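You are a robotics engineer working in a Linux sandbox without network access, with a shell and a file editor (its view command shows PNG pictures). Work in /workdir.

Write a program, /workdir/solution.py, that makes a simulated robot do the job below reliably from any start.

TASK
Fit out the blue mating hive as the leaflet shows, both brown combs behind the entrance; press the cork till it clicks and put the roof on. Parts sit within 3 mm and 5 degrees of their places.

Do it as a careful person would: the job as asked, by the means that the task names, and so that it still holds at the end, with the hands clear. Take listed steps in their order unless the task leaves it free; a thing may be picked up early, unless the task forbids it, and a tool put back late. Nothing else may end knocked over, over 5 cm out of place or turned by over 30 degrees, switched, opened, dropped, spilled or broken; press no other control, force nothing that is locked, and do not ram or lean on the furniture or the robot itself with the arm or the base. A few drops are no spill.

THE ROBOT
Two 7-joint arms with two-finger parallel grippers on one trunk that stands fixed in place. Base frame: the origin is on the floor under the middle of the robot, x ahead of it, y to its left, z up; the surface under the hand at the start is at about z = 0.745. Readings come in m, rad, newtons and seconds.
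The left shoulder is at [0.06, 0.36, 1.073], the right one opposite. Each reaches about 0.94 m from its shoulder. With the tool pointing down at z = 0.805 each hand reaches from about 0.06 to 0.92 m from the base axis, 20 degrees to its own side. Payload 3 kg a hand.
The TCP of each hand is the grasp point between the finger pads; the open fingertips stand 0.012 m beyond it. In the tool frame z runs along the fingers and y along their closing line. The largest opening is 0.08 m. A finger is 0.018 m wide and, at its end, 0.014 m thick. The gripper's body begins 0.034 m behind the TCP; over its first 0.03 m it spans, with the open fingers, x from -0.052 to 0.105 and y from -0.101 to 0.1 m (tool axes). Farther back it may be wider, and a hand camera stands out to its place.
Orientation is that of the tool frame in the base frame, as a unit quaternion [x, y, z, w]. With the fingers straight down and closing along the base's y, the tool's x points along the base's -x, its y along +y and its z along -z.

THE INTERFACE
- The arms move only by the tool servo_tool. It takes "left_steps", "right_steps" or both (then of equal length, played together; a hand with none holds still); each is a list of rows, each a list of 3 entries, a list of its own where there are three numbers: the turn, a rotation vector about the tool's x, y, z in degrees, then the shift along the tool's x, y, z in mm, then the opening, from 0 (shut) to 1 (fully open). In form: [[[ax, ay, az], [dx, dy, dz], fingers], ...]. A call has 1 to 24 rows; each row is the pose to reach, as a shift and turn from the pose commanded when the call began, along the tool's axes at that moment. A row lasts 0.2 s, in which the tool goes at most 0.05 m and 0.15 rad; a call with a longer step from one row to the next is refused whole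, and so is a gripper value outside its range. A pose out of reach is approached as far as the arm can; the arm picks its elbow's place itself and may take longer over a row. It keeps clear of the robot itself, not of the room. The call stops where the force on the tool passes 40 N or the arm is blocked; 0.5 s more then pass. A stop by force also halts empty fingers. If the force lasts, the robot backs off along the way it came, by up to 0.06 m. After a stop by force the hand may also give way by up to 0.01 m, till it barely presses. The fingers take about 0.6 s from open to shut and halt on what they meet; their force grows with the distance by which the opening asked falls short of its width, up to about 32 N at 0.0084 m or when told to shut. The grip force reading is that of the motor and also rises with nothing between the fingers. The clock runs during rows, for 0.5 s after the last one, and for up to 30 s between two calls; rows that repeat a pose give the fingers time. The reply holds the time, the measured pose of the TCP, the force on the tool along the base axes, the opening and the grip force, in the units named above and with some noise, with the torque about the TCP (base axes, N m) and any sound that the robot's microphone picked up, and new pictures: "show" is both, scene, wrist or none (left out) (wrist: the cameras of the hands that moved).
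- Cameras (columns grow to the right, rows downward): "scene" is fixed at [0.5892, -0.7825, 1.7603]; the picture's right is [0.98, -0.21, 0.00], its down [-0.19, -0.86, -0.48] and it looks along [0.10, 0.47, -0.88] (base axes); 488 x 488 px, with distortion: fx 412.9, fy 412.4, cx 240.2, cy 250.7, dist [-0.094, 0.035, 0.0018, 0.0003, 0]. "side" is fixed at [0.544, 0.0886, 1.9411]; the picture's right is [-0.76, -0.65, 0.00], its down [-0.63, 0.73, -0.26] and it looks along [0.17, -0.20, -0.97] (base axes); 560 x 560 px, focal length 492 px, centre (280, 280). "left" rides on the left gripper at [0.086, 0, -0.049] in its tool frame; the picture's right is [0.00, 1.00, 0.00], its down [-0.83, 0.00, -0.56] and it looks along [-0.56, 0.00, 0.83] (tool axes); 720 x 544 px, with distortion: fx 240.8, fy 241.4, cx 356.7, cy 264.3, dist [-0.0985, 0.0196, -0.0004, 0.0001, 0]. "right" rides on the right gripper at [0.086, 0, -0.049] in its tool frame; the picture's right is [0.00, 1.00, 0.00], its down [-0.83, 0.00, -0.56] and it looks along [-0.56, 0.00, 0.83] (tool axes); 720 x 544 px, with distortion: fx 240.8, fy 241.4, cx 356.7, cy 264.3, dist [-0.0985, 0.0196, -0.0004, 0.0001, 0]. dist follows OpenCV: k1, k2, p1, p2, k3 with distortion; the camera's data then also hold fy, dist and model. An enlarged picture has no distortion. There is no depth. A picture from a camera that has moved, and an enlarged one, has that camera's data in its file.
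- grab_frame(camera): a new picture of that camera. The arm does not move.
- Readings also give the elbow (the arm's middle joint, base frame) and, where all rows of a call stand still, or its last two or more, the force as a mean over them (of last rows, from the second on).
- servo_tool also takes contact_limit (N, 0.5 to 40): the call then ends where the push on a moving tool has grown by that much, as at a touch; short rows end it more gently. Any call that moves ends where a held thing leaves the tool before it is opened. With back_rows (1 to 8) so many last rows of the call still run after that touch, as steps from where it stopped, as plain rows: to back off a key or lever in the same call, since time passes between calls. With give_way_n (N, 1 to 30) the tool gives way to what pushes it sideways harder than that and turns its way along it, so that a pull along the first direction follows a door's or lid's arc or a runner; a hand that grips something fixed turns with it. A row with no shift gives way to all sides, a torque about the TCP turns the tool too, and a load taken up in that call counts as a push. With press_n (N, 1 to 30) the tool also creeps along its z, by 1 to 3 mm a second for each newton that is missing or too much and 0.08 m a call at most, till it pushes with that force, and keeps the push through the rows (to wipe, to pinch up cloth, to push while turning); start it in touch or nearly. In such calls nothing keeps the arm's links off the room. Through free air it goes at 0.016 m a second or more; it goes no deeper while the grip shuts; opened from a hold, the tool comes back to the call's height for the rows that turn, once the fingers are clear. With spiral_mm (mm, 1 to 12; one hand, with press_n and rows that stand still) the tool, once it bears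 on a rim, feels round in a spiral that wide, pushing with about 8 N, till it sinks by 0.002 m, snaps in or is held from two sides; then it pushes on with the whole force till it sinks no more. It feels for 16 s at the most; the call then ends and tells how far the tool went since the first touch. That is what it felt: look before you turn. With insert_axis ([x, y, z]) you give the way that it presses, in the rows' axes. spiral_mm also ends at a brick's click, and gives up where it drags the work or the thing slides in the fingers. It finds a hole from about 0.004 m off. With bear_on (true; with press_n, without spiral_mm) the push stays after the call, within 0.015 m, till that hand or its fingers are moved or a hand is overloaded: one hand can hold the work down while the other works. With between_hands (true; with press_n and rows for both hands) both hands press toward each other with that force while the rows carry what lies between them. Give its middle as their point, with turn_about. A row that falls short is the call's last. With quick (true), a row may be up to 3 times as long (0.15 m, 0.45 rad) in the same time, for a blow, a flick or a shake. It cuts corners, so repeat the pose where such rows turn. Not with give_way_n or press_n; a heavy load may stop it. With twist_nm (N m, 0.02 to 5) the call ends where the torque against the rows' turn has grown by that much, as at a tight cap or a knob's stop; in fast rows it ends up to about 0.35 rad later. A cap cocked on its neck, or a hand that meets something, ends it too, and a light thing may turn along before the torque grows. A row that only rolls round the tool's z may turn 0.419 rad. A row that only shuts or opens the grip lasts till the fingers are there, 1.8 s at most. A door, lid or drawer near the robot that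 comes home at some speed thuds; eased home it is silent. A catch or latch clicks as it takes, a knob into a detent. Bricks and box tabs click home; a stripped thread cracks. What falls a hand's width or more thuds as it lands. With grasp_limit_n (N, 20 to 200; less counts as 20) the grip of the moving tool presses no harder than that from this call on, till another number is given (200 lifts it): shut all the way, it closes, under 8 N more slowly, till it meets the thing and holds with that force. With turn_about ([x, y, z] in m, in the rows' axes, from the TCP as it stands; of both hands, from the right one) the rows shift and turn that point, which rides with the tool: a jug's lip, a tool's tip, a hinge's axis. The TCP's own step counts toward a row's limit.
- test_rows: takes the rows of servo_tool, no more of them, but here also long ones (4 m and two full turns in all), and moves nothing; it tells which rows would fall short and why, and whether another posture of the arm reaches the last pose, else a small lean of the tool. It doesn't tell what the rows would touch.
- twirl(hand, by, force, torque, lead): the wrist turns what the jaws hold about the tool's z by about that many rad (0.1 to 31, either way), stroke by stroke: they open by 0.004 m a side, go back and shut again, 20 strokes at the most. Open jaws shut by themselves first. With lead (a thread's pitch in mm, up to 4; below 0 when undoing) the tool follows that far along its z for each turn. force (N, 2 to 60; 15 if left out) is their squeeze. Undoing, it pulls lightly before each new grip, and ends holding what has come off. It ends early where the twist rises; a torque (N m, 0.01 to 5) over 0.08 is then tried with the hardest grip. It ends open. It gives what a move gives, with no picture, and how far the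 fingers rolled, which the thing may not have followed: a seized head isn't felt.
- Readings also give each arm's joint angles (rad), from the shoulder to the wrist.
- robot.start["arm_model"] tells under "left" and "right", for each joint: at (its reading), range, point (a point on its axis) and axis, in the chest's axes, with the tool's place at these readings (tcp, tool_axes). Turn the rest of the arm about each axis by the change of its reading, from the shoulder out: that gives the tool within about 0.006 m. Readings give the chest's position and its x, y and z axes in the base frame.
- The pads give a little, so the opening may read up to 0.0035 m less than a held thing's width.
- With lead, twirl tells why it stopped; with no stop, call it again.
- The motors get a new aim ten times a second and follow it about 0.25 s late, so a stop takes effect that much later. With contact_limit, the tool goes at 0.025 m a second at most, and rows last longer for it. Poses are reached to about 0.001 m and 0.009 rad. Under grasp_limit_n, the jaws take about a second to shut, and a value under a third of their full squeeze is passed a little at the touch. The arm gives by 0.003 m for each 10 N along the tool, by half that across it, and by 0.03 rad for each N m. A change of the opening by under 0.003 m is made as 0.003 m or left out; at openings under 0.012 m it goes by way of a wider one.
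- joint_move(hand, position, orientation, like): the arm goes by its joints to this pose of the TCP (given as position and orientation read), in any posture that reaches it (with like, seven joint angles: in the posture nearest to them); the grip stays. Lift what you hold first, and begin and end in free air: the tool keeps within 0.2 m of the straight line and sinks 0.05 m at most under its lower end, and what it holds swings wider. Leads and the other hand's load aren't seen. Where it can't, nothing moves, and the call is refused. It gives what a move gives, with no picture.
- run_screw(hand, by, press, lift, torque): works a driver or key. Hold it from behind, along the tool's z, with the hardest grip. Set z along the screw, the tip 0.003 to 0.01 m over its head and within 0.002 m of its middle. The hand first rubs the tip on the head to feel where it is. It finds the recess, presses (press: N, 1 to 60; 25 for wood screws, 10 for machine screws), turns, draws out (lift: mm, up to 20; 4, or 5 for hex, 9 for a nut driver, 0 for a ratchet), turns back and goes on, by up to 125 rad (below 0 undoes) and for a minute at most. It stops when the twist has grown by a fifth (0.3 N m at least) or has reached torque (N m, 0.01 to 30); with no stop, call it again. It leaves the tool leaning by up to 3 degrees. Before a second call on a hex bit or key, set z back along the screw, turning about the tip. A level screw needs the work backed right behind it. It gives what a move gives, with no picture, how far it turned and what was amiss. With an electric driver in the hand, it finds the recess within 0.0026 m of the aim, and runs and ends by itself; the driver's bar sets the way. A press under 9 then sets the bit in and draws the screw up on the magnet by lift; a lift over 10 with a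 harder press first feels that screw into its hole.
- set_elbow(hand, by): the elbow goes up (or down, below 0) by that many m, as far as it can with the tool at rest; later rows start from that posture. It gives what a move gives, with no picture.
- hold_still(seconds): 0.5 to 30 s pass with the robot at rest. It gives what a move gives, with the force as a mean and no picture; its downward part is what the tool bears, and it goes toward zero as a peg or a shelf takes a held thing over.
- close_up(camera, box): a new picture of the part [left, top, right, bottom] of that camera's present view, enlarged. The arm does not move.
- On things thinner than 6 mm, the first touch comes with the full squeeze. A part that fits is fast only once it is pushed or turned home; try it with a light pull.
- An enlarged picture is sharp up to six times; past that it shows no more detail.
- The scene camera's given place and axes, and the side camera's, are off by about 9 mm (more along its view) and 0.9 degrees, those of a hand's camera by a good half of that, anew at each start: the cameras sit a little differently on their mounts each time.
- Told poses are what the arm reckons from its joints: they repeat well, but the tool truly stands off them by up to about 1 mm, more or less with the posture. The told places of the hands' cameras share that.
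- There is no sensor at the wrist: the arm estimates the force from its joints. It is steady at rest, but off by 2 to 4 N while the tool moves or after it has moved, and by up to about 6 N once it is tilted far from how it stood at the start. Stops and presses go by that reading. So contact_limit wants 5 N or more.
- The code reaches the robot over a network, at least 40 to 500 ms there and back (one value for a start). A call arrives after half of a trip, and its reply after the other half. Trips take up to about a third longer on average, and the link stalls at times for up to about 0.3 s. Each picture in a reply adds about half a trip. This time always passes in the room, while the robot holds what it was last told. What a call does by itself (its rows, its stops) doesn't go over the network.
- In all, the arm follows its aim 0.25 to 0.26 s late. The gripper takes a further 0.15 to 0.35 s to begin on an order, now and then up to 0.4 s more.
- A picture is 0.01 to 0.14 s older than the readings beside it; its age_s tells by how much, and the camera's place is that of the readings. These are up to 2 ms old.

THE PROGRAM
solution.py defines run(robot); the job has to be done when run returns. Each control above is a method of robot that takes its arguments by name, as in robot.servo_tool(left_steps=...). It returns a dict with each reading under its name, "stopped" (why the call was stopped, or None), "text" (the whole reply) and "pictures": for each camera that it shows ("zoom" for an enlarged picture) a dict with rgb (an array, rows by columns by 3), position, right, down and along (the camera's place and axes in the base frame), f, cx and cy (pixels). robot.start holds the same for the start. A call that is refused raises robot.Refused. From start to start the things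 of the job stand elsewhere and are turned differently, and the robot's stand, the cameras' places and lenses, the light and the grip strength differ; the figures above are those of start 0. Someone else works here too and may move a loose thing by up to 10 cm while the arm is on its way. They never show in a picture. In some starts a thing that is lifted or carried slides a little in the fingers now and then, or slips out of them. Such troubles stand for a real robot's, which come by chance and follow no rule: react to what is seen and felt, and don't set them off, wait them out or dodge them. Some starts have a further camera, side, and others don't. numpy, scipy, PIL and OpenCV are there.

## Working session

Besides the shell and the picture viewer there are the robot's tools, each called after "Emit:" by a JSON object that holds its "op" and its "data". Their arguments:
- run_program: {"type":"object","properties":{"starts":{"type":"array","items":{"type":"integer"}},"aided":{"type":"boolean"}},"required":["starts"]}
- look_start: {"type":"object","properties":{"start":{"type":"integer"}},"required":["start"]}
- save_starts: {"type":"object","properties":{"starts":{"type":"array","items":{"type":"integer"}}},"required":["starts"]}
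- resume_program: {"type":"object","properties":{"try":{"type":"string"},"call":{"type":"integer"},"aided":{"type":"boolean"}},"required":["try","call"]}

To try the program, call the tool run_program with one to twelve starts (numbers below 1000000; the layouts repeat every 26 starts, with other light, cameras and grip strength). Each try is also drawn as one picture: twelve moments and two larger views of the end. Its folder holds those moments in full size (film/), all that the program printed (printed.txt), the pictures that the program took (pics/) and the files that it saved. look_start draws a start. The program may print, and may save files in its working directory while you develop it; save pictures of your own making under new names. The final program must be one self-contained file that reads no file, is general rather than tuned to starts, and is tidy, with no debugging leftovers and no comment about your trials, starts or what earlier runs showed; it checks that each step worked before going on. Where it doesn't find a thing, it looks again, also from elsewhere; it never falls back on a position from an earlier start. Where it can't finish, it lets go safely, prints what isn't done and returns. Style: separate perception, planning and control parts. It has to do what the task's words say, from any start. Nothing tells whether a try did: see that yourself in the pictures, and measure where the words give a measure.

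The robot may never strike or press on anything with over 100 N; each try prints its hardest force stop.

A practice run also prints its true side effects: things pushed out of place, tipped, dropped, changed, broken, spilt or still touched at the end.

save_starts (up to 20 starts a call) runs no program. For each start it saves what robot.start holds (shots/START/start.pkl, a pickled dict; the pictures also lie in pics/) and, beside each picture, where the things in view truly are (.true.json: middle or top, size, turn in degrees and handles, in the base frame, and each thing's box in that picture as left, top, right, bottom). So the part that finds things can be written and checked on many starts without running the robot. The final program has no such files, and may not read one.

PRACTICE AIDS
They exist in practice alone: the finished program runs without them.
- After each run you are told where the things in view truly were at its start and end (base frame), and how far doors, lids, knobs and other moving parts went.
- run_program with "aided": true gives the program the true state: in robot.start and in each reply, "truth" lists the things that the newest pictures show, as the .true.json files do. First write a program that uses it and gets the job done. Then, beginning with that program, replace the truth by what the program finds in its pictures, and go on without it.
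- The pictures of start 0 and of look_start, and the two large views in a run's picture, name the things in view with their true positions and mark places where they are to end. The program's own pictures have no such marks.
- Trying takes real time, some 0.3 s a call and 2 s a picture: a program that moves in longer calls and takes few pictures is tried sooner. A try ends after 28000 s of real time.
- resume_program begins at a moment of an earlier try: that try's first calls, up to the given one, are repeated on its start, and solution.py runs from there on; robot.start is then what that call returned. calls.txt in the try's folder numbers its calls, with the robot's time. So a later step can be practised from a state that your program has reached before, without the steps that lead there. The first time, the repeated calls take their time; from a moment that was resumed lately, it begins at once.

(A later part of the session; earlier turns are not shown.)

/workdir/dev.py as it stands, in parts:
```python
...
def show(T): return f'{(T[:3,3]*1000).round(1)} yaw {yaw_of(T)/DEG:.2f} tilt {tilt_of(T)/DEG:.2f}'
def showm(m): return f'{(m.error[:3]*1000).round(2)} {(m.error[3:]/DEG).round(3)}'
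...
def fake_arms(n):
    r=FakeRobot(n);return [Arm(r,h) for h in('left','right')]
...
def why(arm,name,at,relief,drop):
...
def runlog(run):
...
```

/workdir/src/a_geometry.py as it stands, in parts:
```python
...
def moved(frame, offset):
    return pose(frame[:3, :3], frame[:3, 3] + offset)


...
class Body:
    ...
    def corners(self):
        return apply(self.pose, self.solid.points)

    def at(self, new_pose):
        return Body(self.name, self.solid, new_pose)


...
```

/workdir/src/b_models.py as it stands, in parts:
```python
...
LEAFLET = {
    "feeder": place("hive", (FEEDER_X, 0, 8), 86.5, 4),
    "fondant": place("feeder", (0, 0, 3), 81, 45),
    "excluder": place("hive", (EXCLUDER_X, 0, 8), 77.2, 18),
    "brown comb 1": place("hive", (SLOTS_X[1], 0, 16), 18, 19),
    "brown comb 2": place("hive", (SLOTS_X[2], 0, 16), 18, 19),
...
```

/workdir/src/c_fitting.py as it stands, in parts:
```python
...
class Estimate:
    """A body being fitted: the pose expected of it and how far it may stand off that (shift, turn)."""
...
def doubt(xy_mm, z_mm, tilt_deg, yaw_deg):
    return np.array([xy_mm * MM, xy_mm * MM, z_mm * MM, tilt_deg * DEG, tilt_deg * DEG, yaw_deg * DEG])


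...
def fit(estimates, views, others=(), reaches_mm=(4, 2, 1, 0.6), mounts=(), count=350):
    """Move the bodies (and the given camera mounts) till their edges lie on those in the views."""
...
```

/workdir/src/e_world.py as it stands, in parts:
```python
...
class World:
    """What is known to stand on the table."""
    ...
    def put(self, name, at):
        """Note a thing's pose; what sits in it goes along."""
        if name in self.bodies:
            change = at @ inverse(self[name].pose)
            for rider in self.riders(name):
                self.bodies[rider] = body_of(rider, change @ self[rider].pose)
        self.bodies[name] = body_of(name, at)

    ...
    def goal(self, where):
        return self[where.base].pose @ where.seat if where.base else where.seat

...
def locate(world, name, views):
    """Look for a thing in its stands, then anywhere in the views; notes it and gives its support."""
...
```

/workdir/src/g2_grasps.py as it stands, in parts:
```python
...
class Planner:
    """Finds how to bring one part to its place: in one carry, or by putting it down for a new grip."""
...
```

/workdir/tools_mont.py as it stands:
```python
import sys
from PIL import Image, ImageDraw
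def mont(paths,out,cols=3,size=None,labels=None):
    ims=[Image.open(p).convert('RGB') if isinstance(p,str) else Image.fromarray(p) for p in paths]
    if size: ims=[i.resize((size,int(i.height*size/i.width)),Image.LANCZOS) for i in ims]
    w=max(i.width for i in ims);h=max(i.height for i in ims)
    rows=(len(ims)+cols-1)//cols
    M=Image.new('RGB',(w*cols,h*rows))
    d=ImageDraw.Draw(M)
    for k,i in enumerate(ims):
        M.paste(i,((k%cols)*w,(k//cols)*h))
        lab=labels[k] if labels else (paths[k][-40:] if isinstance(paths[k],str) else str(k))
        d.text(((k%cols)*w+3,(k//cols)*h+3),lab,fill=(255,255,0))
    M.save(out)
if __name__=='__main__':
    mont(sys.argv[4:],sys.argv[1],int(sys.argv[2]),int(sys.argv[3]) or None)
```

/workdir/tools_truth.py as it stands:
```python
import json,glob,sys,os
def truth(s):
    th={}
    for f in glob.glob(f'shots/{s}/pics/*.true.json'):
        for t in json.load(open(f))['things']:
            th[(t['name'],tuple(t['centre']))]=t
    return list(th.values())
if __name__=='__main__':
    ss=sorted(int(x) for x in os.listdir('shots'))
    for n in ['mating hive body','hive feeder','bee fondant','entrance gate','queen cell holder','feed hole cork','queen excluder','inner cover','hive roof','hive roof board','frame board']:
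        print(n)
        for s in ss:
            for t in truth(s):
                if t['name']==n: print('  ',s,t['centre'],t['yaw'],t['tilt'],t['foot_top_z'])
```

```bash
cd /workdir; sed -i 's/^sed -E .*printed.txt/sed -E "s\/stopped in row ([0-9]+) \\((left|right) hand\\): the force on the tool changed by as much as was asked; the commanded pose now lies on the row.s line, as far along as the tool got\/touch@\\1\/g" runs\/$1*\/printed.txt/' pr.sh; cat pr.sh; ./pr.sh 012 1 200 170
```

```text
#!/bin/bash
# pr.sh RUN [from] [count]
sed -E "s/stopped in row ([0-9]+) \((left|right) hand\): the force on the tool changed by as much as was asked; the commanded pose now lies on the row.s line, as far along as the tool got/touch@\1/g" runs/$1*/printed.txt | tail -n +${2:-1} | head -${3:-400} | cut -c1-${4:-190}
[11 30s] locate hive 0.41  [ 706. -153.  795.] yaw -91  true[ 7.7  1.5 -0.2] tilt 0/0
[17 53s] calibrate -> right True [ 1.7 -3.5 -5.2] [ 0.42 -0.44 -0.27] true[-1.5  0.1 -0.2] tilt 0/0
[24 76s] calibrate -> left True [-1.5  5.1 -9.9] [ 0.03 -0.16  0.39] true[-1.2 -1.  -0.2] tilt 0/0
[24 83s] locate frame board 0.49  [ 768. -446.  790.] yaw -89  true[-1.2 -0.5  0. ] tilt 0/0
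[24 88s] locate feeder 0.58  [ 700. -548.  799.] yaw 92  true[-1.3  0.  -0.5] tilt 0/0
[24 96s] locate fondant 0.67  [ 696. -468.  791.] yaw -89  true[-1.5  0.3  1.1] tilt 2/0
[24 99s] locate gate 0.49 frame board [ 648. -366.  783.] yaw -88  true[-0.7  1.   0.8] tilt 1/4
[24 99s] locate cell holder 0.77 frame board [ 722. -392.  785.] yaw -89  true[-0.3  0.2  0.8] tilt 1/0
[24 99s] locate cork 0.63 frame board [ 721. -337.  794.] yaw -89  true[1.1 0.2 0.2] tilt 3/0
[24 101s] locate excluder 0.44 frame board [ 828. -330.  798.] yaw -88  true[-1.6 -2.2 -0.5] tilt 1/0
[24 106s] locate yellow frame 1 0.52 frame board [ 835. -511.  805.] yaw -88  true[-2.1 -0.9  0.9] tilt 1/0
[24 111s] locate yellow frame 2 0.50 frame board [ 833. -468.  805.] yaw -88  true[-1.8 -1.5  0.7] tilt 1/0
[24 116s] locate yellow frame 3 0.48 frame board [ 832. -426.  805.] yaw -88  true[-0.9 -1.6  0.9] tilt 2/0
[24 117s] locate brown comb 1 0.68 frame board [ 836. -554.  804.] yaw -88  true[-1.6 -0.7 -0.1] tilt 0/0
[24 122s] locate brown comb 2 0.60 frame board [ 830. -382.  805.] yaw -88  true[-2.4 -0.7  1.1] tilt 1/0
[24 125s] locate roof 0.62  [923. 224. 791.] yaw 100  true[-1.7 -2.5  2.8] tilt 1/0
[24 130s] locate inner cover 0.00    
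[24 134s] locate roof board 0.00    
[24 134s] step =========== feeder
[24 135s] from_table -> r c=0.0 w=3 tcp=[24, 0, 78] lean=0 hd=2 to hive lean=0 hd=-2
[26 164s] follow feeder True 0.57/357 [-0.3 -0.4  0.6] [-0.  -0.5  0. ]  true[-0.9 -0.7  0.1] tilt 0/0
[28 172s] grip -> width 3.1 F [ 1.  -1.1  1.8]
[33 198s] follow hive True 0.70/1298 [-1.2 -0.2  0.4] [-0.   0.   0.4]  true[-1.3  0.2  0.2] tilt 0/0
[35 207s] pin 0.77 [ 0.1  0.5 -0.3] [ 0.02  0.19 -0.31]
[35 209s] load feeder 0.46/532 [ 0.5  0.2 -0.7] [-0.1 -0.2  0.2]  true[-1.4 -0.   0.1] tilt 1/0
[38 228s] insert -> True above seat [ 0.1 -0.   0.8] [ 0.2  0.2 -0.4] F [0.9 0.2 0.6]
[41 234s] follow hive True 0.77/1516 [ 0.5 -0.  -0.1] [ 0.1 -0.1 -0. ]  true[-1.5 -0.2  0.1] tilt 0/0
[41 235s] SEAT feeder 0.35/299 off 0.8mm 0.3deg [ 0.2 -0.8 -0. ] [ 0.   0.  -0.3]  true[-0.6 -0.4 -0.2] tilt 0/0
[41 235s] share feeder 0.73
[41 235s] step =========== fondant
[41 235s] from_table -> r c=6.3 w=36 tcp=[0, 0, 63] lean=2 hd=1 to feeder lean=0 hd=-2
[43 240s] follow fondant True 0.91/265 [1.4 1.7 0. ] [ 3.5 -0.7  0.5]  true[-1.8 -0.7  1.1] tilt 2/0
[45 249s] grip -> width 33.7 F [ 0.5  0.1 -0.2]
[49 265s] follow hive True 0.81/1046 [-0.   0.1  0.1] [-0.1  0.1  0.1]  true[-1.4 -0.3  0.2] tilt 0/0
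[50 268s] pin 0.76 [-0.2  0.7  0.2] [ 0.02  0.22 -0.3 ]
[50 268s] load fondant 0.68/410 [1.  0.6 1.1] [-0.   1.8  0.4]  true[-1.7  0.4  0.3] tilt 2/2
[52 278s] insert -> True above seat [ 0.4 -0.5 37.2] [-0.1  0.  -0.4] F [ 1.7 -0.5 -2.6]
[55 285s] follow hive True 0.78/1330 [ 0.1  0.4 -0.2] [ 0.1 -0.  -0.1]  true[-1.1 -0.3 -0.1] tilt 0/0
[55 286s] SEAT fondant 0.06/159 off 1.4mm 0.5deg [-1.3 -0.3  0. ] [ 0.  -0.   0.5]  true[ 5.1  1.4 -1.2] tilt 0/0
[55 286s] share fondant 0.80
[55 286s] step =========== excluder
[55 286s] from_table -> r c=3.9 w=4 tcp=[0, -1, 81] lean=15 hd=2 to hive lean=15 hd=-2
[57 290s] follow excluder True 0.64/144 [-2.3  0.5  0.1] [0.3 1.  0.2]  true[-1.3 -0.6 -0.4] tilt 0/0
[59 296s] grip -> width 3.3 F [ 1.8  0.5 -0.9]
[63 311s] follow hive True 0.74/1751 [-0.4 -0.4 -0.2] [ 0.   0.  -0.1]  true[-1.5  0.1 -0.3] tilt 0/0
[64 313s] pin 0.73 [-0.  -0.  -0.1] [ 0.01  0.16 -0.16]
[64 313s] load excluder 0.71/269 [ 0.8 -0.  -0.4] [ 0.1 -0.1  0.1]  true[-1.8 -0.3 -0. ] tilt 1/0
[66 318s] follow hive True 0.73/1714 [ 0.2 -0.1  0.1] [0. 0. 0.]  true[-1.6 -0.2 -0.2] tilt 0/0
[67 320s] pin 0.74 [-0.4  0.2  0.1] [ 0.02  0.19 -0.15]
[67 322s] load excluder 0.62/251 [ 0.2 -0.3  0. ] [0.2 0.1 0.1]  true[-1.9 -0.1  0.3] tilt 1/0
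[69 337s] insert -> True above seat [-0.4  0.8 17.2] [ 0.  -0.1 -0.1] F [1.6 0.7 0.8]
[72 345s] follow hive True 0.76/1726 [ 0.9  0.3 -0.1] [-0.  -0.1 -0. ]  true[-1.3  0.  -0.3] tilt 0/0
[72 346s] SEAT excluder 0.39/139 off 0.8mm 0.1deg [ 0.6  0.4 -0. ] [-0.  -0.   0.1]  true[-0.9  0.  -0.3] tilt 0/0
[72 346s] share excluder 0.99
[72 346s] step =========== brown comb 1
[72 346s] from_table -> r c=3.2 w=18 tcp=[0, 25, 77] lean=0 hd=2 to hive lean=0 hd=-2
[74 352s] follow brown comb 1 True 0.77/225 [-0.   3.  -0.8] [ 0.8 -0.1  0.3]  true[ 0.8 -0.5 -0.9] tilt 1/0
[76 358s] grip -> width 17.6 F [-0.6  1.6  0.5]
[81 382s] follow hive True 0.82/1637 [ 0.4 -0.6  0.2] [ 0.  -0.1 -0.1]  true[-1.9 -0.2 -0.1] tilt 0/0
[83 393s] pin 0.71 [ 0.6 -0.8  0.9] [-0.12  0.11 -0.25]
[83 395s] load brown comb 1 0.48/600 [ 1.9 -0.2 -1.7] [-0.   1.1 -0.1]  true[-0.2 -0.2  0.3] tilt 1/1
[85 409s] follow hive True 0.70/1064 [-0.2 -0.2 -0.1] [ 0.1  0.1 -0. ]  true[-2.2 -0.1 -0.1] tilt 0/0
[86 412s] pin 0.65 [ 0.4 -3.   0.4] [-0.24  0.1  -0.22]
[86 414s] load brown comb 1 0.56/385 [ 0.7  0.2 -0.1] [-0.2 -0.3  0.1]  true[-1.5 -0.1  0.1] tilt 1/0
[88 427s] insert -> True above seat [ 0.2 -0.7  0.5] [-0.1  0.1  0.3] F [ 0.8  0.  -0.5]
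[91 433s] follow hive True 0.76/1872 [-0.1 -0.  -0.1] [-0.1 -0.1  0. ]  true[-2.1  0.  -0.2] tilt 0/0
[91 434s] SEAT brown comb 1 0.78/93 off 0.1mm 0.2deg [ 0.1 -0.   0. ] [-0.  -0.   0.2]  true[-2.3 -0.3  0.9] tilt 0/0
[91 434s] step =========== brown comb 2
[91 434s] from_table -> r c=3.7 w=18 tcp=[0, -1, 77] lean=14 hd=2 to hive lean=15 hd=-2
[93 439s] follow brown comb 2 True 0.72/254 [-0.1  3.5 -2. ] [1.9 0.2 0.2]  true[-0.3 -0.7 -1. ] tilt 1/0
[95 446s] grip -> width 17.6 F [ 1.5 -0.2 -0.4]
[99 463s] follow hive True 0.82/1715 [-0.3  0.  -0.2] [0.  0.1 0.1]  true[-2.1  0.3 -0.4] tilt 0/0
[100 465s] pin 0.71 [ 0.4 -0.1  0.7] [-0.    0.13 -0.24]
[100 467s] load brown comb 2 0.50/612 [ 2.  -0.  -0.6] [-0.1  0.7  0.3]  true[-1.8 -0.   0.3] tilt 1/1
[102 480s] follow hive True 0.71/1101 [ 0.1 -0.1 -0.2] [ 0.1  0.1 -0.1]  true[-2.2  0.1 -0.6] tilt 0/0
[103 482s] pin 0.66 [ 0.7 -2.6  0.5] [-0.13  0.06 -0.19]
[103 485s] load brown comb 2 0.48/398 [ 0.6  0.1 -0.7] [-0.1  0.5  0. ]  true[-2.1  0.1  0.6] tilt 1/0
[105 495s] insert -> True above seat [ 0.1 -0.1 16. ] [-0.2 -0.3  0.1] F [ 0.5  0.7 -1.9]
[108 502s] follow hive True 0.78/1859 [-0.   0.2  0. ] [-0.1 -0.   0.1]  true[-1.9  0.1 -0.5] tilt 0/0
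[108 502s] SEAT brown comb 2 0.70/91 off 0.9mm 0.2deg [-0.4 -0.8  0. ] [-0.  -0.  -0.2]  true[-2.1  0.1  0.6] tilt 0/0
[108 502s] step =========== yellow frame 1
[108 502s] from_table -> r c=4.7 w=18 tcp=[0, 2, 80] lean=16 hd=2 to hive lean=15 hd=-2
[110 508s] follow yellow frame 1 True 0.69/230 [-0.8  2.  -1.8] [ 0.2  0.6 -0.5]  true[-0.2 -0.5 -0.9] tilt 1/0
[112 514s] grip -> width 17.4 F [ 1.3  1.1 -0.7]
[116 531s] follow hive True 0.80/1331 [ 0.1 -0.4 -0.1] [-0.1 -0.1 -0.1]  true[-2.3  0.2 -0.6] tilt 0/0
[117 533s] pin 0.66 [ 0.5 -0.3  0.8] [ 0.03  0.09 -0.23]
[117 535s] load yellow frame 1 0.50/608 [ 2.1  0.1 -1.9] [-0.1  1.   0.3]  true[-1.5  0.2  0.2] tilt 1/1
[119 546s] follow hive True 0.75/961 [ 0.4 -0.1  0. ] [ 0.1 -0.  -0. ]  true[-2.5 -0.1 -0.6] tilt 0/0
[120 548s] pin 0.68 [ 0.4 -3.4  0.7] [-0.21  0.07 -0.28]
[120 550s] load yellow frame 1 0.37/381 [ 0.2 -0.  -0.1] [-0.   0.2 -0.2]  true[-2.  -0.1  0.1] tilt 1/0
[122 559s] insert -> True above seat [ 0.6  0.1 19.8] [ 0.1 -0.1  0.1] F [ 0.5 -0.4  0.9]
[125 567s] follow hive True 0.72/1536 [-3.5  0.5 -0. ] [-0.  0.  0.]  true[-1.9 -0.7 -0.7] tilt 0/0
[125 567s] SEAT yellow frame 1 0.34/92 off 0.4mm 0.3deg [0.1 0.4 0. ] [ 0.  -0.   0.3]  true[-1.5 -0.1  0.5] tilt 0/0
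[125 567s] share yellow frame 1 0.99
[125 567s] step =========== yellow frame 2
[125 568s] from_table -> r c=3.7 w=18 tcp=[0, -1, 77] lean=15 hd=2 to hive lean=15 hd=-2
[127 574s] follow yellow frame 2 True 0.57/231 [-1.3  1.3  0. ] [ 0.7  1.  -0.4]  true[-1.  -0.8  0.8] tilt 1/0
[129 580s] grip -> width 17.4 F [ 0.1 -0.1 -0.8]
[133 596s] follow hive True 0.78/1671 [-0.2  0.3  0.3] [0.  0.1 0. ]  true[-1.6 -0.6 -0.4] tilt 0/0
[134 598s] pin 0.64 [ 0.  -2.9  0.2] [-0.21  0.19 -0.21]
[134 600s] load yellow frame 2 0.56/586 [2.1 0.3 0.5] [-0.3  1.   0.3]  true[-1.2  0.1 -0.5] tilt 1/1
[136 611s] follow hive True 0.65/968 [-0.1 -0.5  0.1] [ 0.  -0.  -0.2]  true[-2.1 -0.4 -0.3] tilt 0/0
[137 613s] pin 0.67 [1.6 1.  0.8] [ 0.13 -0.05 -0.12]
[137 615s] load yellow frame 2 0.50/369 [ 0.7 -0.1 -0.8] [ 0.   0.5 -0. ]  true[-2.1 -0.   0.6] tilt 1/0
[139 625s] insert -> True above seat [ 0.1  0.1 15. ] [-0.1  0.1 -0.2] F [ 1.6  0.8 -0.3]
[142 632s] follow hive True 0.71/1800 [ 0.2  0.6 -0.1] [ 0.  -0.   0.3]  true[-1.5 -0.7 -0.4] tilt 0/0
[142 633s] SEAT yellow frame 2 0.41/91 off 0.6mm 0.1deg [0.6 0.2 0. ] [0.  0.  0.1]  true[-1.7 -0.7  0.6] tilt 0/0
[142 633s] share yellow frame 2 0.99
[142 633s] step =========== yellow frame 3
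[142 633s] from_table -> r c=3.7 w=18 tcp=[0, -1, 77] lean=16 hd=2 to hive lean=15 hd=-2
[144 638s] follow yellow frame 3 True 0.80/232 [-2.1  1.8 -1.9] [ 0.4  1.6 -0.3]  true[ 0.6 -0.6 -1. ] tilt 1/0
[146 644s] grip -> width 17.4 F [ 0.9  0.6 -0.3]
[150 660s] follow hive True 0.76/1498 [-0.2  0.2  0.2] [-0.   0.1 -0. ]  true[-1.3 -0.5 -0.2] tilt 0/0
[151 663s] pin 0.65 [ 0.3 -2.5  0.4] [-0.18  0.21 -0.26]
[151 665s] load yellow frame 3 0.51/588 [ 1.2 -0.  -1.2] [-0.1  0.5  0.2]  true[-1.7 -0.4  0.5] tilt 1/1
[153 676s] follow hive True 0.73/731 [ 0.3 -0.3 -0.2] [ 0.1 -0.1 -0.1]  true[-1.7 -0.6 -0.4] tilt 0/0
[154 678s] pin 0.64 [0.8 0.1 0.5] [ 0.01  0.1  -0.16]
[154 680s] load yellow frame 3 0.45/384 [ 0.8  0.1 -0.8] [-0.1  0.6 -0.1]  true[-2.5 -0.3  0.7] tilt 1/0
[156 689s] insert -> True above seat [-0.6  0.3 16.3] [-0.1 -0.1  0.1] F [ 0.9  0.3 -0.3]
[159 696s] follow hive True 0.69/1678 [-0.1  0.3  0. ] [-0.1  0.   0.1]  true[-1.3 -0.6 -0.4] tilt 0/0
[159 696s] SEAT yellow frame 3 0.30/91 off 0.6mm 0.1deg [0.5 0.3 0. ] [0.  0.  0.1]  true[-2.4 -0.4  0.6] tilt 0/0
[159 696s] share yellow frame 3 0.99
[159 696s] step =========== gate
[159 697s] from_table -> r c=2.1 w=16 tcp=[0, -16, 52] lean=31 hd=2 to hive lean=30 hd=-2
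[161 701s] follow gate True 0.84/297 [ 1.9  1.1 -0.1] [ 3.  -0.6 -0.6]  true[-0.8 -0.5  0.3] tilt 4/4
[164 709s] grip -> width 15.4 F [ 2.1  1.5 -1.1]
[168 724s] follow hive True 0.70/1058 [ 0.3 -0.1  0. ] [0.1 0.1 0. ]  true[-1.5 -0.9 -0.3] tilt 0/0
[169 726s] pin 0.62 [-0.3 -2.5  0.5] [-0.18  0.23 -0.13]
[169 727s] load gate 0.51/436 [0.2 0.1 0.8] [-0.4 -1.2 -0.4]  true[-1.7 -0.4 -0.6] tilt 2/1
[171 737s] follow hive True 0.67/783 [0.3 0.1 0.4] [ 0.1 -0.1 -0.1]  true[-1.6 -1.1 -0. ] tilt 0/0
[172 739s] pin 0.67 [-0.4  1.   1.4] [ 0.06  0.18 -0.01]
[172 741s] load gate 0.56/474 [-0.4  0.  -0. ] [-0.   0.2  0.4]  true[-1.1 -0.3 -0.6] tilt 1/0
[174 753s] insert -> True above seat [0.5 0.8 0.7] [-0.3 -0.1 -0.1] F [ 1.6  1.  -2.6]
[177 760s] follow hive True 0.64/784 [-0.2  0.6  0.3] [ 0.2 -0.1 -0.3]  true[-2.2 -0.8  0.3] tilt 1/0
[177 760s] SEAT gate 0.42/319 off 0.9mm 0.1deg [ 0.7 -0.6  0. ] [-0.   0.   0.1]  true[-0.6 -0.3 -0.3] tilt 1/1
[177 760s] share gate 0.40
[181 770s] follow hive True 0.66/2549 [-0.2 -0.2 -0.3] [-0.5  0.2  0.2]  true[-1.9 -0.8  0.1] tilt 0/0
[181 771s] SEAT gate 0.51/1034 off 1.2mm 0.2deg [ 0.5 -1.1 -0. ] [ 0.   0.  -0.2]  true[-1.1 -0.2  0.1] tilt 0/1
[181 771s] step =========== inner cover
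[193 805s] follow hive True 0.49/4103 [-0.1  1.   1. ] [-0.2 -0.3  0.2]  true[-0.8 -0.5  1.1] tilt 0/0
[193 812s] follow frame board True 0.59/2572 [-0.3  0.   0.8] [0.4 0.1 0.1]  true[-1.5 -0.3  0.8] tilt 0/0
[193 812s] follow roof True 0.63/1060 [-0.6  0.3  0.5] [0. 0. 0.]  true[-1.9 -3.1  3.3] tilt 1/0
[193 816s] locate inner cover 0.00    
[196 839s]    reply None left hand out of reach, approached as far as the arm can: row 5 (row 5: joint 1 at its end (1 is at the shoulder); short by 0.032 m and 0.035 rad
inner cover: the left arm did not get there: out of reach
[207 870s] follow hive True 0.48/4097 [ 0.2 -0.5  0.1] [-0.2 -0.1  0.2]  true[-1.1 -0.6  1.2] tilt 0/0
[207 877s] follow frame board True 0.58/2581 [-0.2  0.   0.4] [ 0.2  0.4 -0.1]  true[-1.7 -0.4  1.2] tilt 1/0
[207 877s] follow roof True 0.65/1059 [-0.2 -0.6  0.2] [-0.2  0.2 -0.2]  true[-1.3 -3.1  3.5] tilt 1/0
[207 881s] locate inner cover 0.64  [710. 181. 768.] yaw 79  true[ 0.8 -1.   0.7] tilt 7/7
[211 906s] locate inner cover 0.83  [709. 180. 766.] yaw 78  true[-0.4 -1.7 -0.7] tilt 7/7
[211 907s] from_table -> NONE
[215 920s]    reply touch@7 touch@7 F [ 0.2 -0.6 -0.5] z 773.3
[223 944s] locate inner cover 0.87  [683. 186. 764.] yaw 77  true[ 0.3 -1.  -0. ] tilt 5/6
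[223 944s] from_table -> NONE
[227 958s]    reply touch@4 touch@4 F [ 0.5 -1.   1.5] z 771.4
[231 972s] step =========== cell holder
[231 973s] from_table -> r c=1.1 w=13 tcp=[0, -2, 49] lean=16 hd=60 to inner cover lean=17 hd=91
[233 979s] follow cell holder True 0.48/548 [0.4 0.4 0.6] [ 1.   2.3 -0.2]  true[-0.8 -1.1  2.6] tilt 4/0
[235 986s] grip -> width 12.8 F [ 1.2  0.2 -2.1]
[240 1007s] follow inner cover True 0.85/432 [-0.4  0.1 -0.8] [0.4 0.4 2.4]  true[-0.9 -0.6  0.2] tilt 5/5
[242 1014s] pin 0.75 [ 0.4 -0.9 -1.1] [-0.15  0.07 -0.13]
[242 1014s] load cell holder 0.67/599 [ 4.   0.2 -0.5] [-0.1  4.1  0. ]  true[-1.4 -3.1  1.7] tilt 6/6
[244 1025s] follow inner cover True 0.86/383 [-0.5 -0.6 -0.4] [ 0.1 -0.5 -0.2]  true[-0.3 -1.3 -0.2] tilt 5/5
[245 1027s] pin 0.80 [0.6 0.6 0.6] [ 0.11 -0.02  0.28]
[245 1028s] load cell holder 0.59/550 [-0.1 -0.1 -0.1] [-0.1 -0.3  0.1]  true[-0.8 -3.2  1.8] tilt 5/5
[247 1038s]    reply touch@11 touch@11 F [ 1.9  0.  -0.4] z 795.0
[248 1041s] insert -> False above seat [ 3.2  0.3 35.6] [-0.1 -0.2  0.2] F [ 2.8 -0.2 -3.1]
[250 1045s] follow inner cover True 0.84/356 [ 0.7 -0.2 -0.2] [-0.   0.1  0.1]  true[ 0.  -1.6 -0.4] tilt 5/5
[251 1047s] pin 0.80 [0.6 0.2 0.5] [ 0.08 -0.    0.22]
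[251 1047s] load cell holder 0.64/433 [ 0.3  0.1 -0.1] [-0.2  1.   0.1]  true[-0.5 -2.4  1. ] tilt 5/5
[253 1055s]    reply touch@11 touch@11 F [ 0.7 -1.5 -0.4] z 795.2
[254 1059s] insert -> False above seat [ 3.3  1.2 35.3] [0.1 0.4 0.4] F [ 2.1 -0.6 -1.7]
[256 1063s] follow inner cover True 0.84/372 [ 0.3 -0.3  0.2] [-0.   0.   0.1]  true[-0.7 -1.4 -0.1] tilt 5/5
[257 1065s] pin 0.82 [0.7 0.2 0.6] [ 0.07 -0.03  0.22]
[257 1065s] load cell holder 0.82/312 [ 0.8  0.2 -0.3] [-0.4  1.6  0.1]  true[-0.6 -2.2  1. ] tilt 5/5
[259 1073s]    reply touch@11 touch@11 F [ 2.8 -0.3 -0.8] z 794.6
[260 1076s] insert -> False above seat [ 4.1  2.5 36.1] [-0.1 -0.1  0.2] F [ 3.3 -0.2 -0.7]
[262 1080s] follow inner cover True 0.73/387 [ 1.1 -0.7 -0.7] [0.4 0.1 0.7]  true[-0.6 -1.4 -0.7] tilt 5/5
[263 1082s] pin 0.79 [ 0.  -0.5  0.7] [0.07 0.09 0.09]
[263 1082s] load cell holder 0.80/286 [ 1.   0.2 -0.6] [-0.3  1.5  0.1]  true[-0.6 -1.8  0.7] tilt 5/5
[265 1089s]    reply touch@10 touch@10 F [ 3.8  0.5 -0.4] z 794.4
[266 1092s] insert -> False above seat [ 2.5  0.4 35.1] [ 0.1 -0.1 -0.1] F [ 3.6  1.  -1.6]
[268 1097s] follow inner cover True 0.76/381 [ 0.1 -0.3  0.2] [-0.  -0.1  0.1]  true[-0.3 -1.4 -0.5] tilt 5/5
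[269 1099s] pin 0.79 [ 0.3 -0.1  0.7] [0.07 0.09 0.11]
[269 1099s] load cell holder 0.81/277 [ 0.5  0.2 -0.2] [-0.3  1.3  0.1]  true[-0.4 -1.9  0.9] tilt 5/5
[271 1107s]    reply touch@10 touch@10 F [ 4.7 -0.7 -0.2] z 794.0
[272 1111s] insert -> False above seat [ 3.5 -0.9 36. ] [-0.5  0.2  0.1] F [ 3.7 -0.2 -2.4]
[274 1115s] follow inner cover True 0.72/386 [-0.4 -0.4 -0. ] [ 0.  -0.   0.4]  true[-0.9 -1.8 -0.5] tilt 5/5
[275 1118s] pin 0.80 [ 0.2 -0.1  0.8] [0.09 0.09 0.09]
[275 1118s] load cell holder 0.81/219 [ 0.6  0.  -0.5] [-0.   0.8  0. ]  true[-0.1 -1.3  1.2] tilt 5/5
[277 1127s]    reply touch@10 touch@10 F [ 3.3  0.3 -1. ] z 794.0
[278 1130s] insert -> False above seat [ 3.   1.9 34.4] [0.1 0.1 0.1] F [ 2.  -0.6 -1.6]
cell holder: the cell holder did not go in
[279 1133s] from_hand -> r c=0.8 w=13 tcp=[0, -3, 48] lean=27 hd=95 to inner cover lean=26 hd=106
[282 1142s] follow inner cover True 0.77/442 [ 2.1 -0.2 -0.1] [ 0.1  0.1 -0.2]  true[-0.4 -0.8 -0.5] tilt 4/5
[283 1144s] pin 0.75 [ 0.8 -0.1 -0.4] [0.09 0.08 0.07]
[283 1144s] load cell holder 0.75/206 [ 1.7  0.2 -1. ] [-0.1  1.7  0.1]  true[-0.2 -2.2  0.3] tilt 5/5
[285 1156s] follow inner cover True 0.70/519 [ 0.7  0.2 -0.4] [-0.1 -0.3  0.2]  true[-0.4 -0.1 -0.9] tilt 5/5
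[286 1158s] pin 0.79 [ 0.6 -0.5 -0.5] [0.1  0.11 0.27]
[286 1158s] load cell holder 0.84/153 [-1.7 -0.1  1.9] [ 0.2 -2.9 -0.1]  true[-0.1 -1.2 -0.5] tilt 7/5
```

View /workdir/runs/012_start12/film.png

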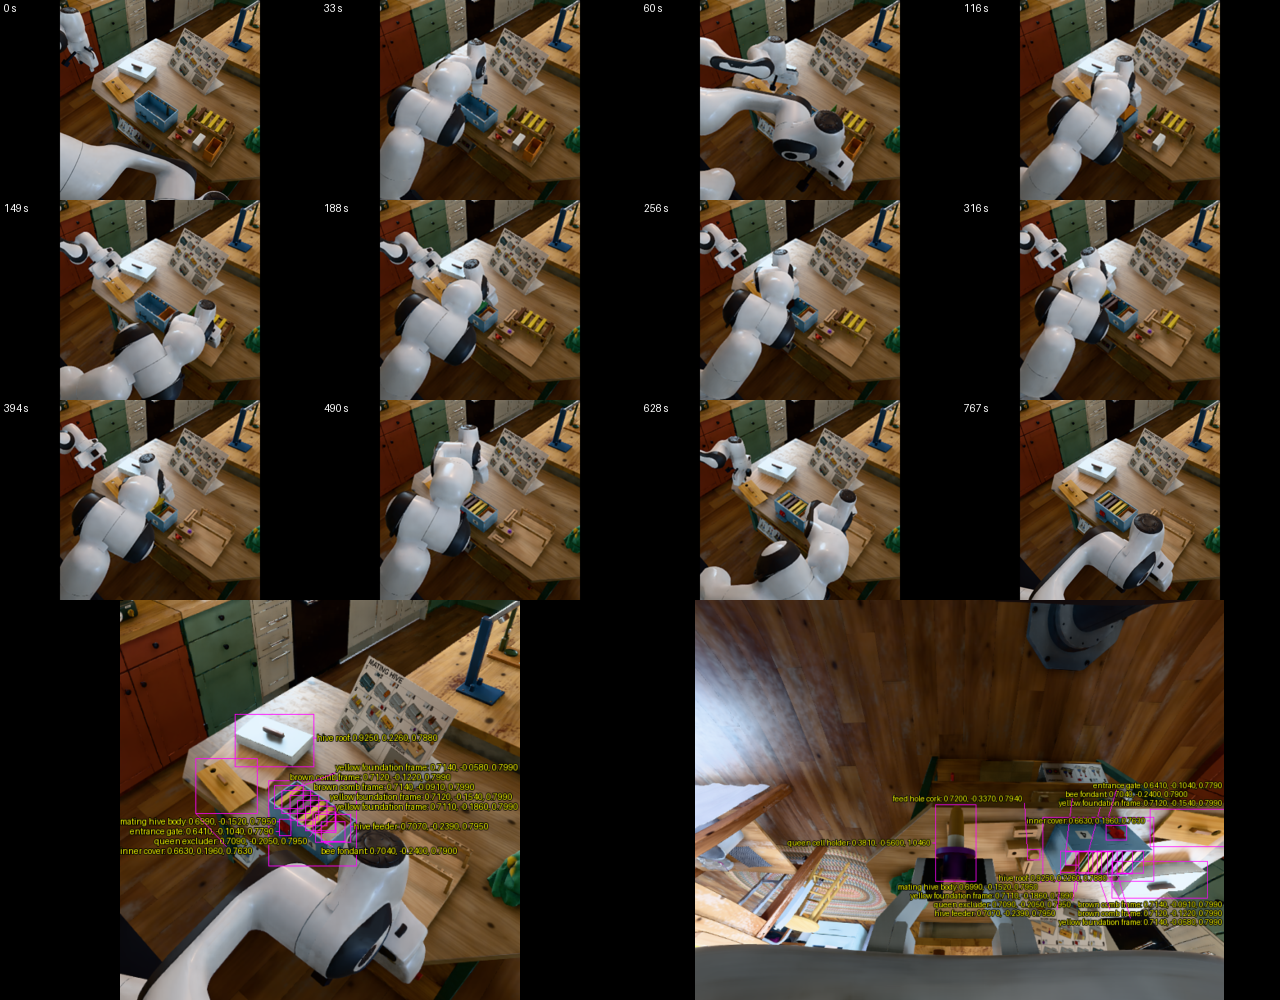

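```bash
cd /workdir; sed -n '193,197p' runs/012*/calls.txt; grep -a "joint 1" runs/012*/printed.txt | cut -c1-500; ls runs/012*/ | grep -v jpg; cat > s4.py <<'E'
from dev import *
import dev
for run,idx in (('011',dict(right=(14,16,18),left=(21,23,25))),('012',dict(right=(13,15,17),left=(20,22,24)))):
    V,ms=runlog(run);print(sorted(V)[:14])
    hive=V[26 if run=='012' else 28].world['hive']
    for side in idx:
        vs=[V[n] for n in sorted(V) if V[n].side==side and n<=25][-3:]
        for LE in (40,150,1e4):
            dev.LONG_EDGE=LE;ms[side].error=np.zeros(6)
            e=Estimate(hive.at(moved(hive.pose,(.007,0,0))),doubt(15,.05,.02,5))
            for k in range(5):
                fit([e],vs,(),(12,8,5,3,2,1.2,.7,.6) if k<3 else (1.2,.7,.6,.6),[ms[side]],200 if k<3 else 600)
                if k in(2,4):print(run,side,LE,k,showm(ms[side]),f'{e.support:.2f}',show(e.body.pose))
        dev.LONG_EDGE=40
E
python3 s4.py
```

```text
193 497.4 s close_up
194 519.2 s servo_tool
195 519.7 s close_up
196 522.3 s servo_tool
197 525.4 s servo_tool
[196 839s]    reply None left hand out of reach, approached as far as the arm can: row 5 (row 5: joint 1 at its end (1 is at the shoulder); short by 0.032 m and 0.035 rad) F [ 0.9 -0.8 -1.8] z 1056.7
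calls.txt
film
film.png
log.pkl
pics
printed.txt
snaps.pkl
solution.py
[3, 5, 8, 10, 12, 14, 16, 18, 21, 23, 25, 28, 34, 40]
011 right 40 2 [ 1.81 -3.51 -5.27] [ 0.402 -0.438 -0.438] 0.81 [ 709.2 -155.3  744.9] yaw -91.57 tilt 0.03
011 right 40 4 [ 1.91 -3.42 -5.24] [ 0.426 -0.455 -0.457] 0.80 [ 709.2 -155.3  744.9] yaw -91.57 tilt 0.03
011 right 150 2 [ 1.95 -3.46 -5.14] [ 0.434 -0.455 -0.496] 0.83 [ 709.2 -155.3  744.9] yaw -91.53 tilt 0.04
011 right 150 4 [ 2.06 -3.37 -5.13] [ 0.456 -0.475 -0.517] 0.82 [ 709.2 -155.3  744.9] yaw -91.52 tilt 0.04
011 right 10000.0 2 [ 2.13 -3.42 -4.98] [ 0.472 -0.475 -0.575] 0.87 [ 709.1 -155.3  744.9] yaw -91.47 tilt 0.06
011 right 10000.0 4 [ 2.19 -3.35 -4.98] [ 0.491 -0.481 -0.599] 0.87 [ 709.1 -155.3  744.9] yaw -91.46 tilt 0.06
011 left 40 2 [-1.52  5.05 -9.99] [ 0.008 -0.108  0.324] 0.83 [ 709.6 -156.2  744.9] yaw -91.95 tilt 0.03
011 left 40 4 [ -1.51   4.98 -10.01] [-0.008 -0.083  0.276] 0.82 [ 709.7 -156.2  744.9] yaw -91.90 tilt 0.02
011 left 150 2 [-1.32  5.02 -9.94] [ 0.014 -0.242  0.497] 0.85 [ 709.4 -156.5  744.9] yaw -92.17 tilt 0.04
011 left 150 4 [-1.35  4.94 -9.96] [-0.004 -0.183  0.4  ] 0.84 [ 709.5 -156.4  744.9] yaw -92.06 tilt 0.04
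011 left 10000.0 2 [-1.11  4.81 -9.82] [-0.015 -0.314  0.524] 0.88 [ 709.3 -156.6  744.9] yaw -92.24 tilt 0.05
011 left 10000.0 4 [-1.21  4.75 -9.83] [-0.029 -0.204  0.352] 0.87 [ 709.5 -156.3  744.9] yaw -92.04 tilt 0.05
[2, 4, 7, 9, 11, 13, 15, 17, 20, 22, 24, 26, 33, 35]
012 right 40 2 [ 1.7  -3.36 -5.18] [ 0.466 -0.433 -0.259] 0.82 [ 709.2 -155.2  744.8] yaw -91.72 tilt 0.09
012 right 40 4 [ 1.73 -3.42 -5.18] [ 0.454 -0.44  -0.277] 0.81 [ 709.2 -155.2  744.8] yaw -91.71 tilt 0.09
012 right 150 2 [ 1.89 -3.34 -5.07] [ 0.489 -0.489 -0.231] 0.84 [ 709.1 -155.2  744.8] yaw -91.77 tilt 0.10
012 right 150 4 [ 1.93 -3.4  -5.09] [ 0.472 -0.498 -0.251] 0.83 [ 709.1 -155.2  744.8] yaw -91.76 tilt 0.10
012 right 10000.0 2 [ 2.19 -3.4  -4.93] [ 0.506 -0.57  -0.197] 0.88 [ 709.1 -155.2  744.8] yaw -91.84 tilt 0.11
012 right 10000.0 4 [ 2.27 -3.43 -4.94] [ 0.497 -0.586 -0.232] 0.87 [ 709.1 -155.2  744.8] yaw -91.82 tilt 0.11
012 left 40 2 [-1.46  5.14 -9.88] [ 0.037 -0.178  0.402] 0.83 [ 709.4 -156.4  744.8] yaw -92.05 tilt 0.08
012 left 40 4 [-1.48  5.12 -9.89] [ 0.03  -0.163  0.38 ] 0.82 [ 709.4 -156.3  744.8] yaw -92.02 tilt 0.08
012 left 150 2 [-1.21  5.07 -9.84] [ 0.034 -0.366  0.656] 0.85 [ 709.1 -156.8  744.8] yaw -92.37 tilt 0.08
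012 left 150 4 [-1.22  5.06 -9.84] [ 0.029 -0.348  0.623] 0.84 [ 709.1 -156.8  744.8] yaw -92.33 tilt 0.08
012 left 10000.0 2 [-0.87  4.89 -9.73] [ 0.012 -0.568  0.877] 0.88 [ 708.8 -157.2  744.8] yaw -92.67 tilt 0.09
012 left 10000.0 4 [-0.82  4.87 -9.72] [ 0.007 -0.581  0.878] 0.88 [ 708.8 -157.2  744.8] yaw -92.67 tilt 0.09
```

```bash
cd /workdir; cat > s5.py <<'E'
from dev import *
V,ms=runlog('012');w=V[223].world;w=V[211].world;w.put('inner cover',V[219].world['inner cover'].pose if 0 else w['inner cover'].pose)
arms=fake_arms(12);n='inner cover';P=Planner(w,arms,n,LEAFLET[n])
print(show(w[n].pose),show(w['hive'].pose),len(P.grasps))
why(arms[0],n,w[n].pose,P.relief,0);why(arms[0],n,w.goal(LEAFLET[n]),P.relief,0)
for k in('gate','yellow frame 1','feeder'):print(k,w[k].corners[:,2].max())
ims=[]
for k in sorted(V)[:5]: Image.fromarray(V[k].rgb).save(f'v/x{k}.png');ims.append(f'v/x{k}.png')
os.system('python3 tools_mont.py v/m.png 3 600 '+' '.join(ims))
E
python3 s5.py
```

```text
[710.9 181.3 757.7] yaw 78.70 tilt 6.65 [ 710.3 -153.1  746.1] yaw -91.61 tilt 0.25 16
inner cover left 16 span 0.675
     w14 tcp=[18, 0, 22] lean 7 hd -101 finger -20.3 palm -56.4 ik True True
     w14 tcp=[18, 0, 22] lean 7 hd 79 finger -20.3 palm -56.6 ik True True
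     w14 tcp=[20, 0, 22] lean 13 hd -102 finger -19.4 palm -53.4 ik True True
inner cover left 16 span 0.829
     w14 tcp=[-1, 0, 22] lean 15 hd -92 finger -8.6 palm -35.0 ik True True
     w14 tcp=[18, 0, 22] lean 0 hd -92 finger -10.2 palm -49.0 ik False False
     w14 tcp=[18, 0, 22] lean 0 hd 88 finger -10.2 palm -49.0 ik False False
gate 0.8062501018817368
yellow frame 1 0.8400772725851093
feeder 0.8381726577800243
```

View /workdir/v/m.png

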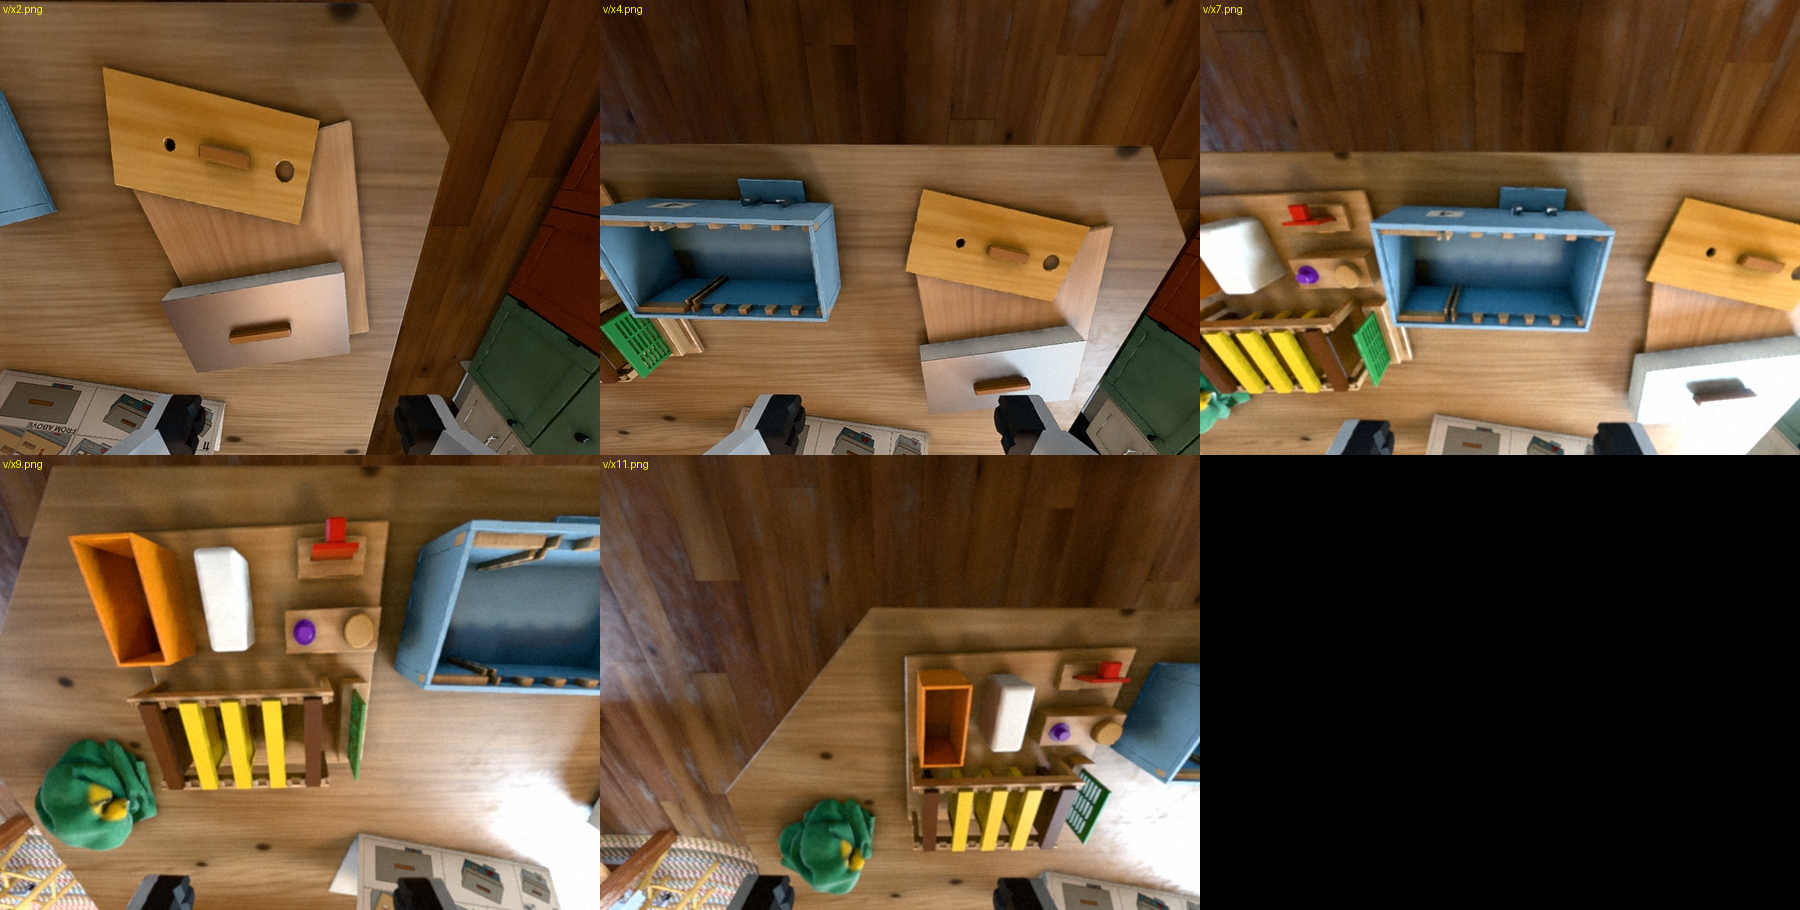

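```bash
cd /workdir; cat > s4.py <<'E'
from dev import *
V,ms=runlog('012');hive=V[26].world['hive']
def cal(side,ns,tag,others=()):
    ms[side].error=np.zeros(6);e=Estimate(hive.at(moved(hive.pose,(.007,0,0))),doubt(15,.05,.02,5))
    for k in range(3): fit([e],[V[n] for n in ns[:3]],others,(12,8,5,3,2,1.2,.7,.6),[ms[side]],200)
    for k in range(2): fit([e],[V[n] for n in ns],others,(5,3,2,1.2,.7,.6),[ms[side]],300)
    print(side,tag,showm(ms[side]),f'{e.support:.2f}',show(e.body.pose))
cal('left',[20,22,24],'3');cal('left',[20,22,24,2,4],'+over');cal('left',[20,22,24,35],'+watch');cal('left',[20,22,24,2,4,35],'+both')
cal('right',[13,15,17],'3');cal('right',[13,15,17,7,9,11],'+over')
ms['left'].error=np.zeros(6);cal('left',[20,22,24,2,4],'+over')
w=World();w.put('hive',hive.pose);vs=[V[n] for n in (2,4,7,9,11)]
for n in ('frame board','roof','inner cover','roof board'): print(n,locate(w,n,vs))
E
python3 s4.py; ls shots | head -30; python3 tools_mont.py v/m.png 4 488 $(for s in 1 2 3 4 5 6 7 8 9 10 11 12; do ls shots/$s/pics/*scene.png; done)
```

```text
left 3 [-1.41  5.16 -9.88] [ 0.04  -0.195  0.413] 0.83 [ 709.4 -156.4  744.8] yaw -92.07 tilt 0.08
left +over [-1.96  4.93 -9.92] [-0.023  0.198 -0.106] 0.83 [ 710.  -155.4  744.8] yaw -91.42 tilt 0.08
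left +watch [-2.25  5.03 -9.9 ] [ 0.002  0.309 -0.172] 0.81 [ 710.1 -155.3  744.8] yaw -91.31 tilt 0.08
left +both [-2.21  4.92 -9.93] [-0.024  0.275 -0.119] 0.82 [ 710.1 -155.3  744.8] yaw -91.37 tilt 0.08
right 3 [ 1.75 -3.39 -5.18] [ 0.46  -0.447 -0.281] 0.82 [ 709.2 -155.3  744.8] yaw -91.71 tilt 0.09
right +over [ 1.84 -3.26 -5.1 ] [ 0.501 -0.381 -0.665] 0.80 [ 709.2 -155.3  744.8] yaw -91.35 tilt 0.08
left +over [-1.96  4.93 -9.92] [-0.023  0.198 -0.106] 0.83 [ 710.  -155.4  744.8] yaw -91.42 tilt 0.08
frame board 0.5381823621059222
roof 0.7530841311165795
inner cover 0.7740410587470048
roof board 0.7055538072190511
0
1
10
11
12
2
3
4
5
6
7
8
9
```

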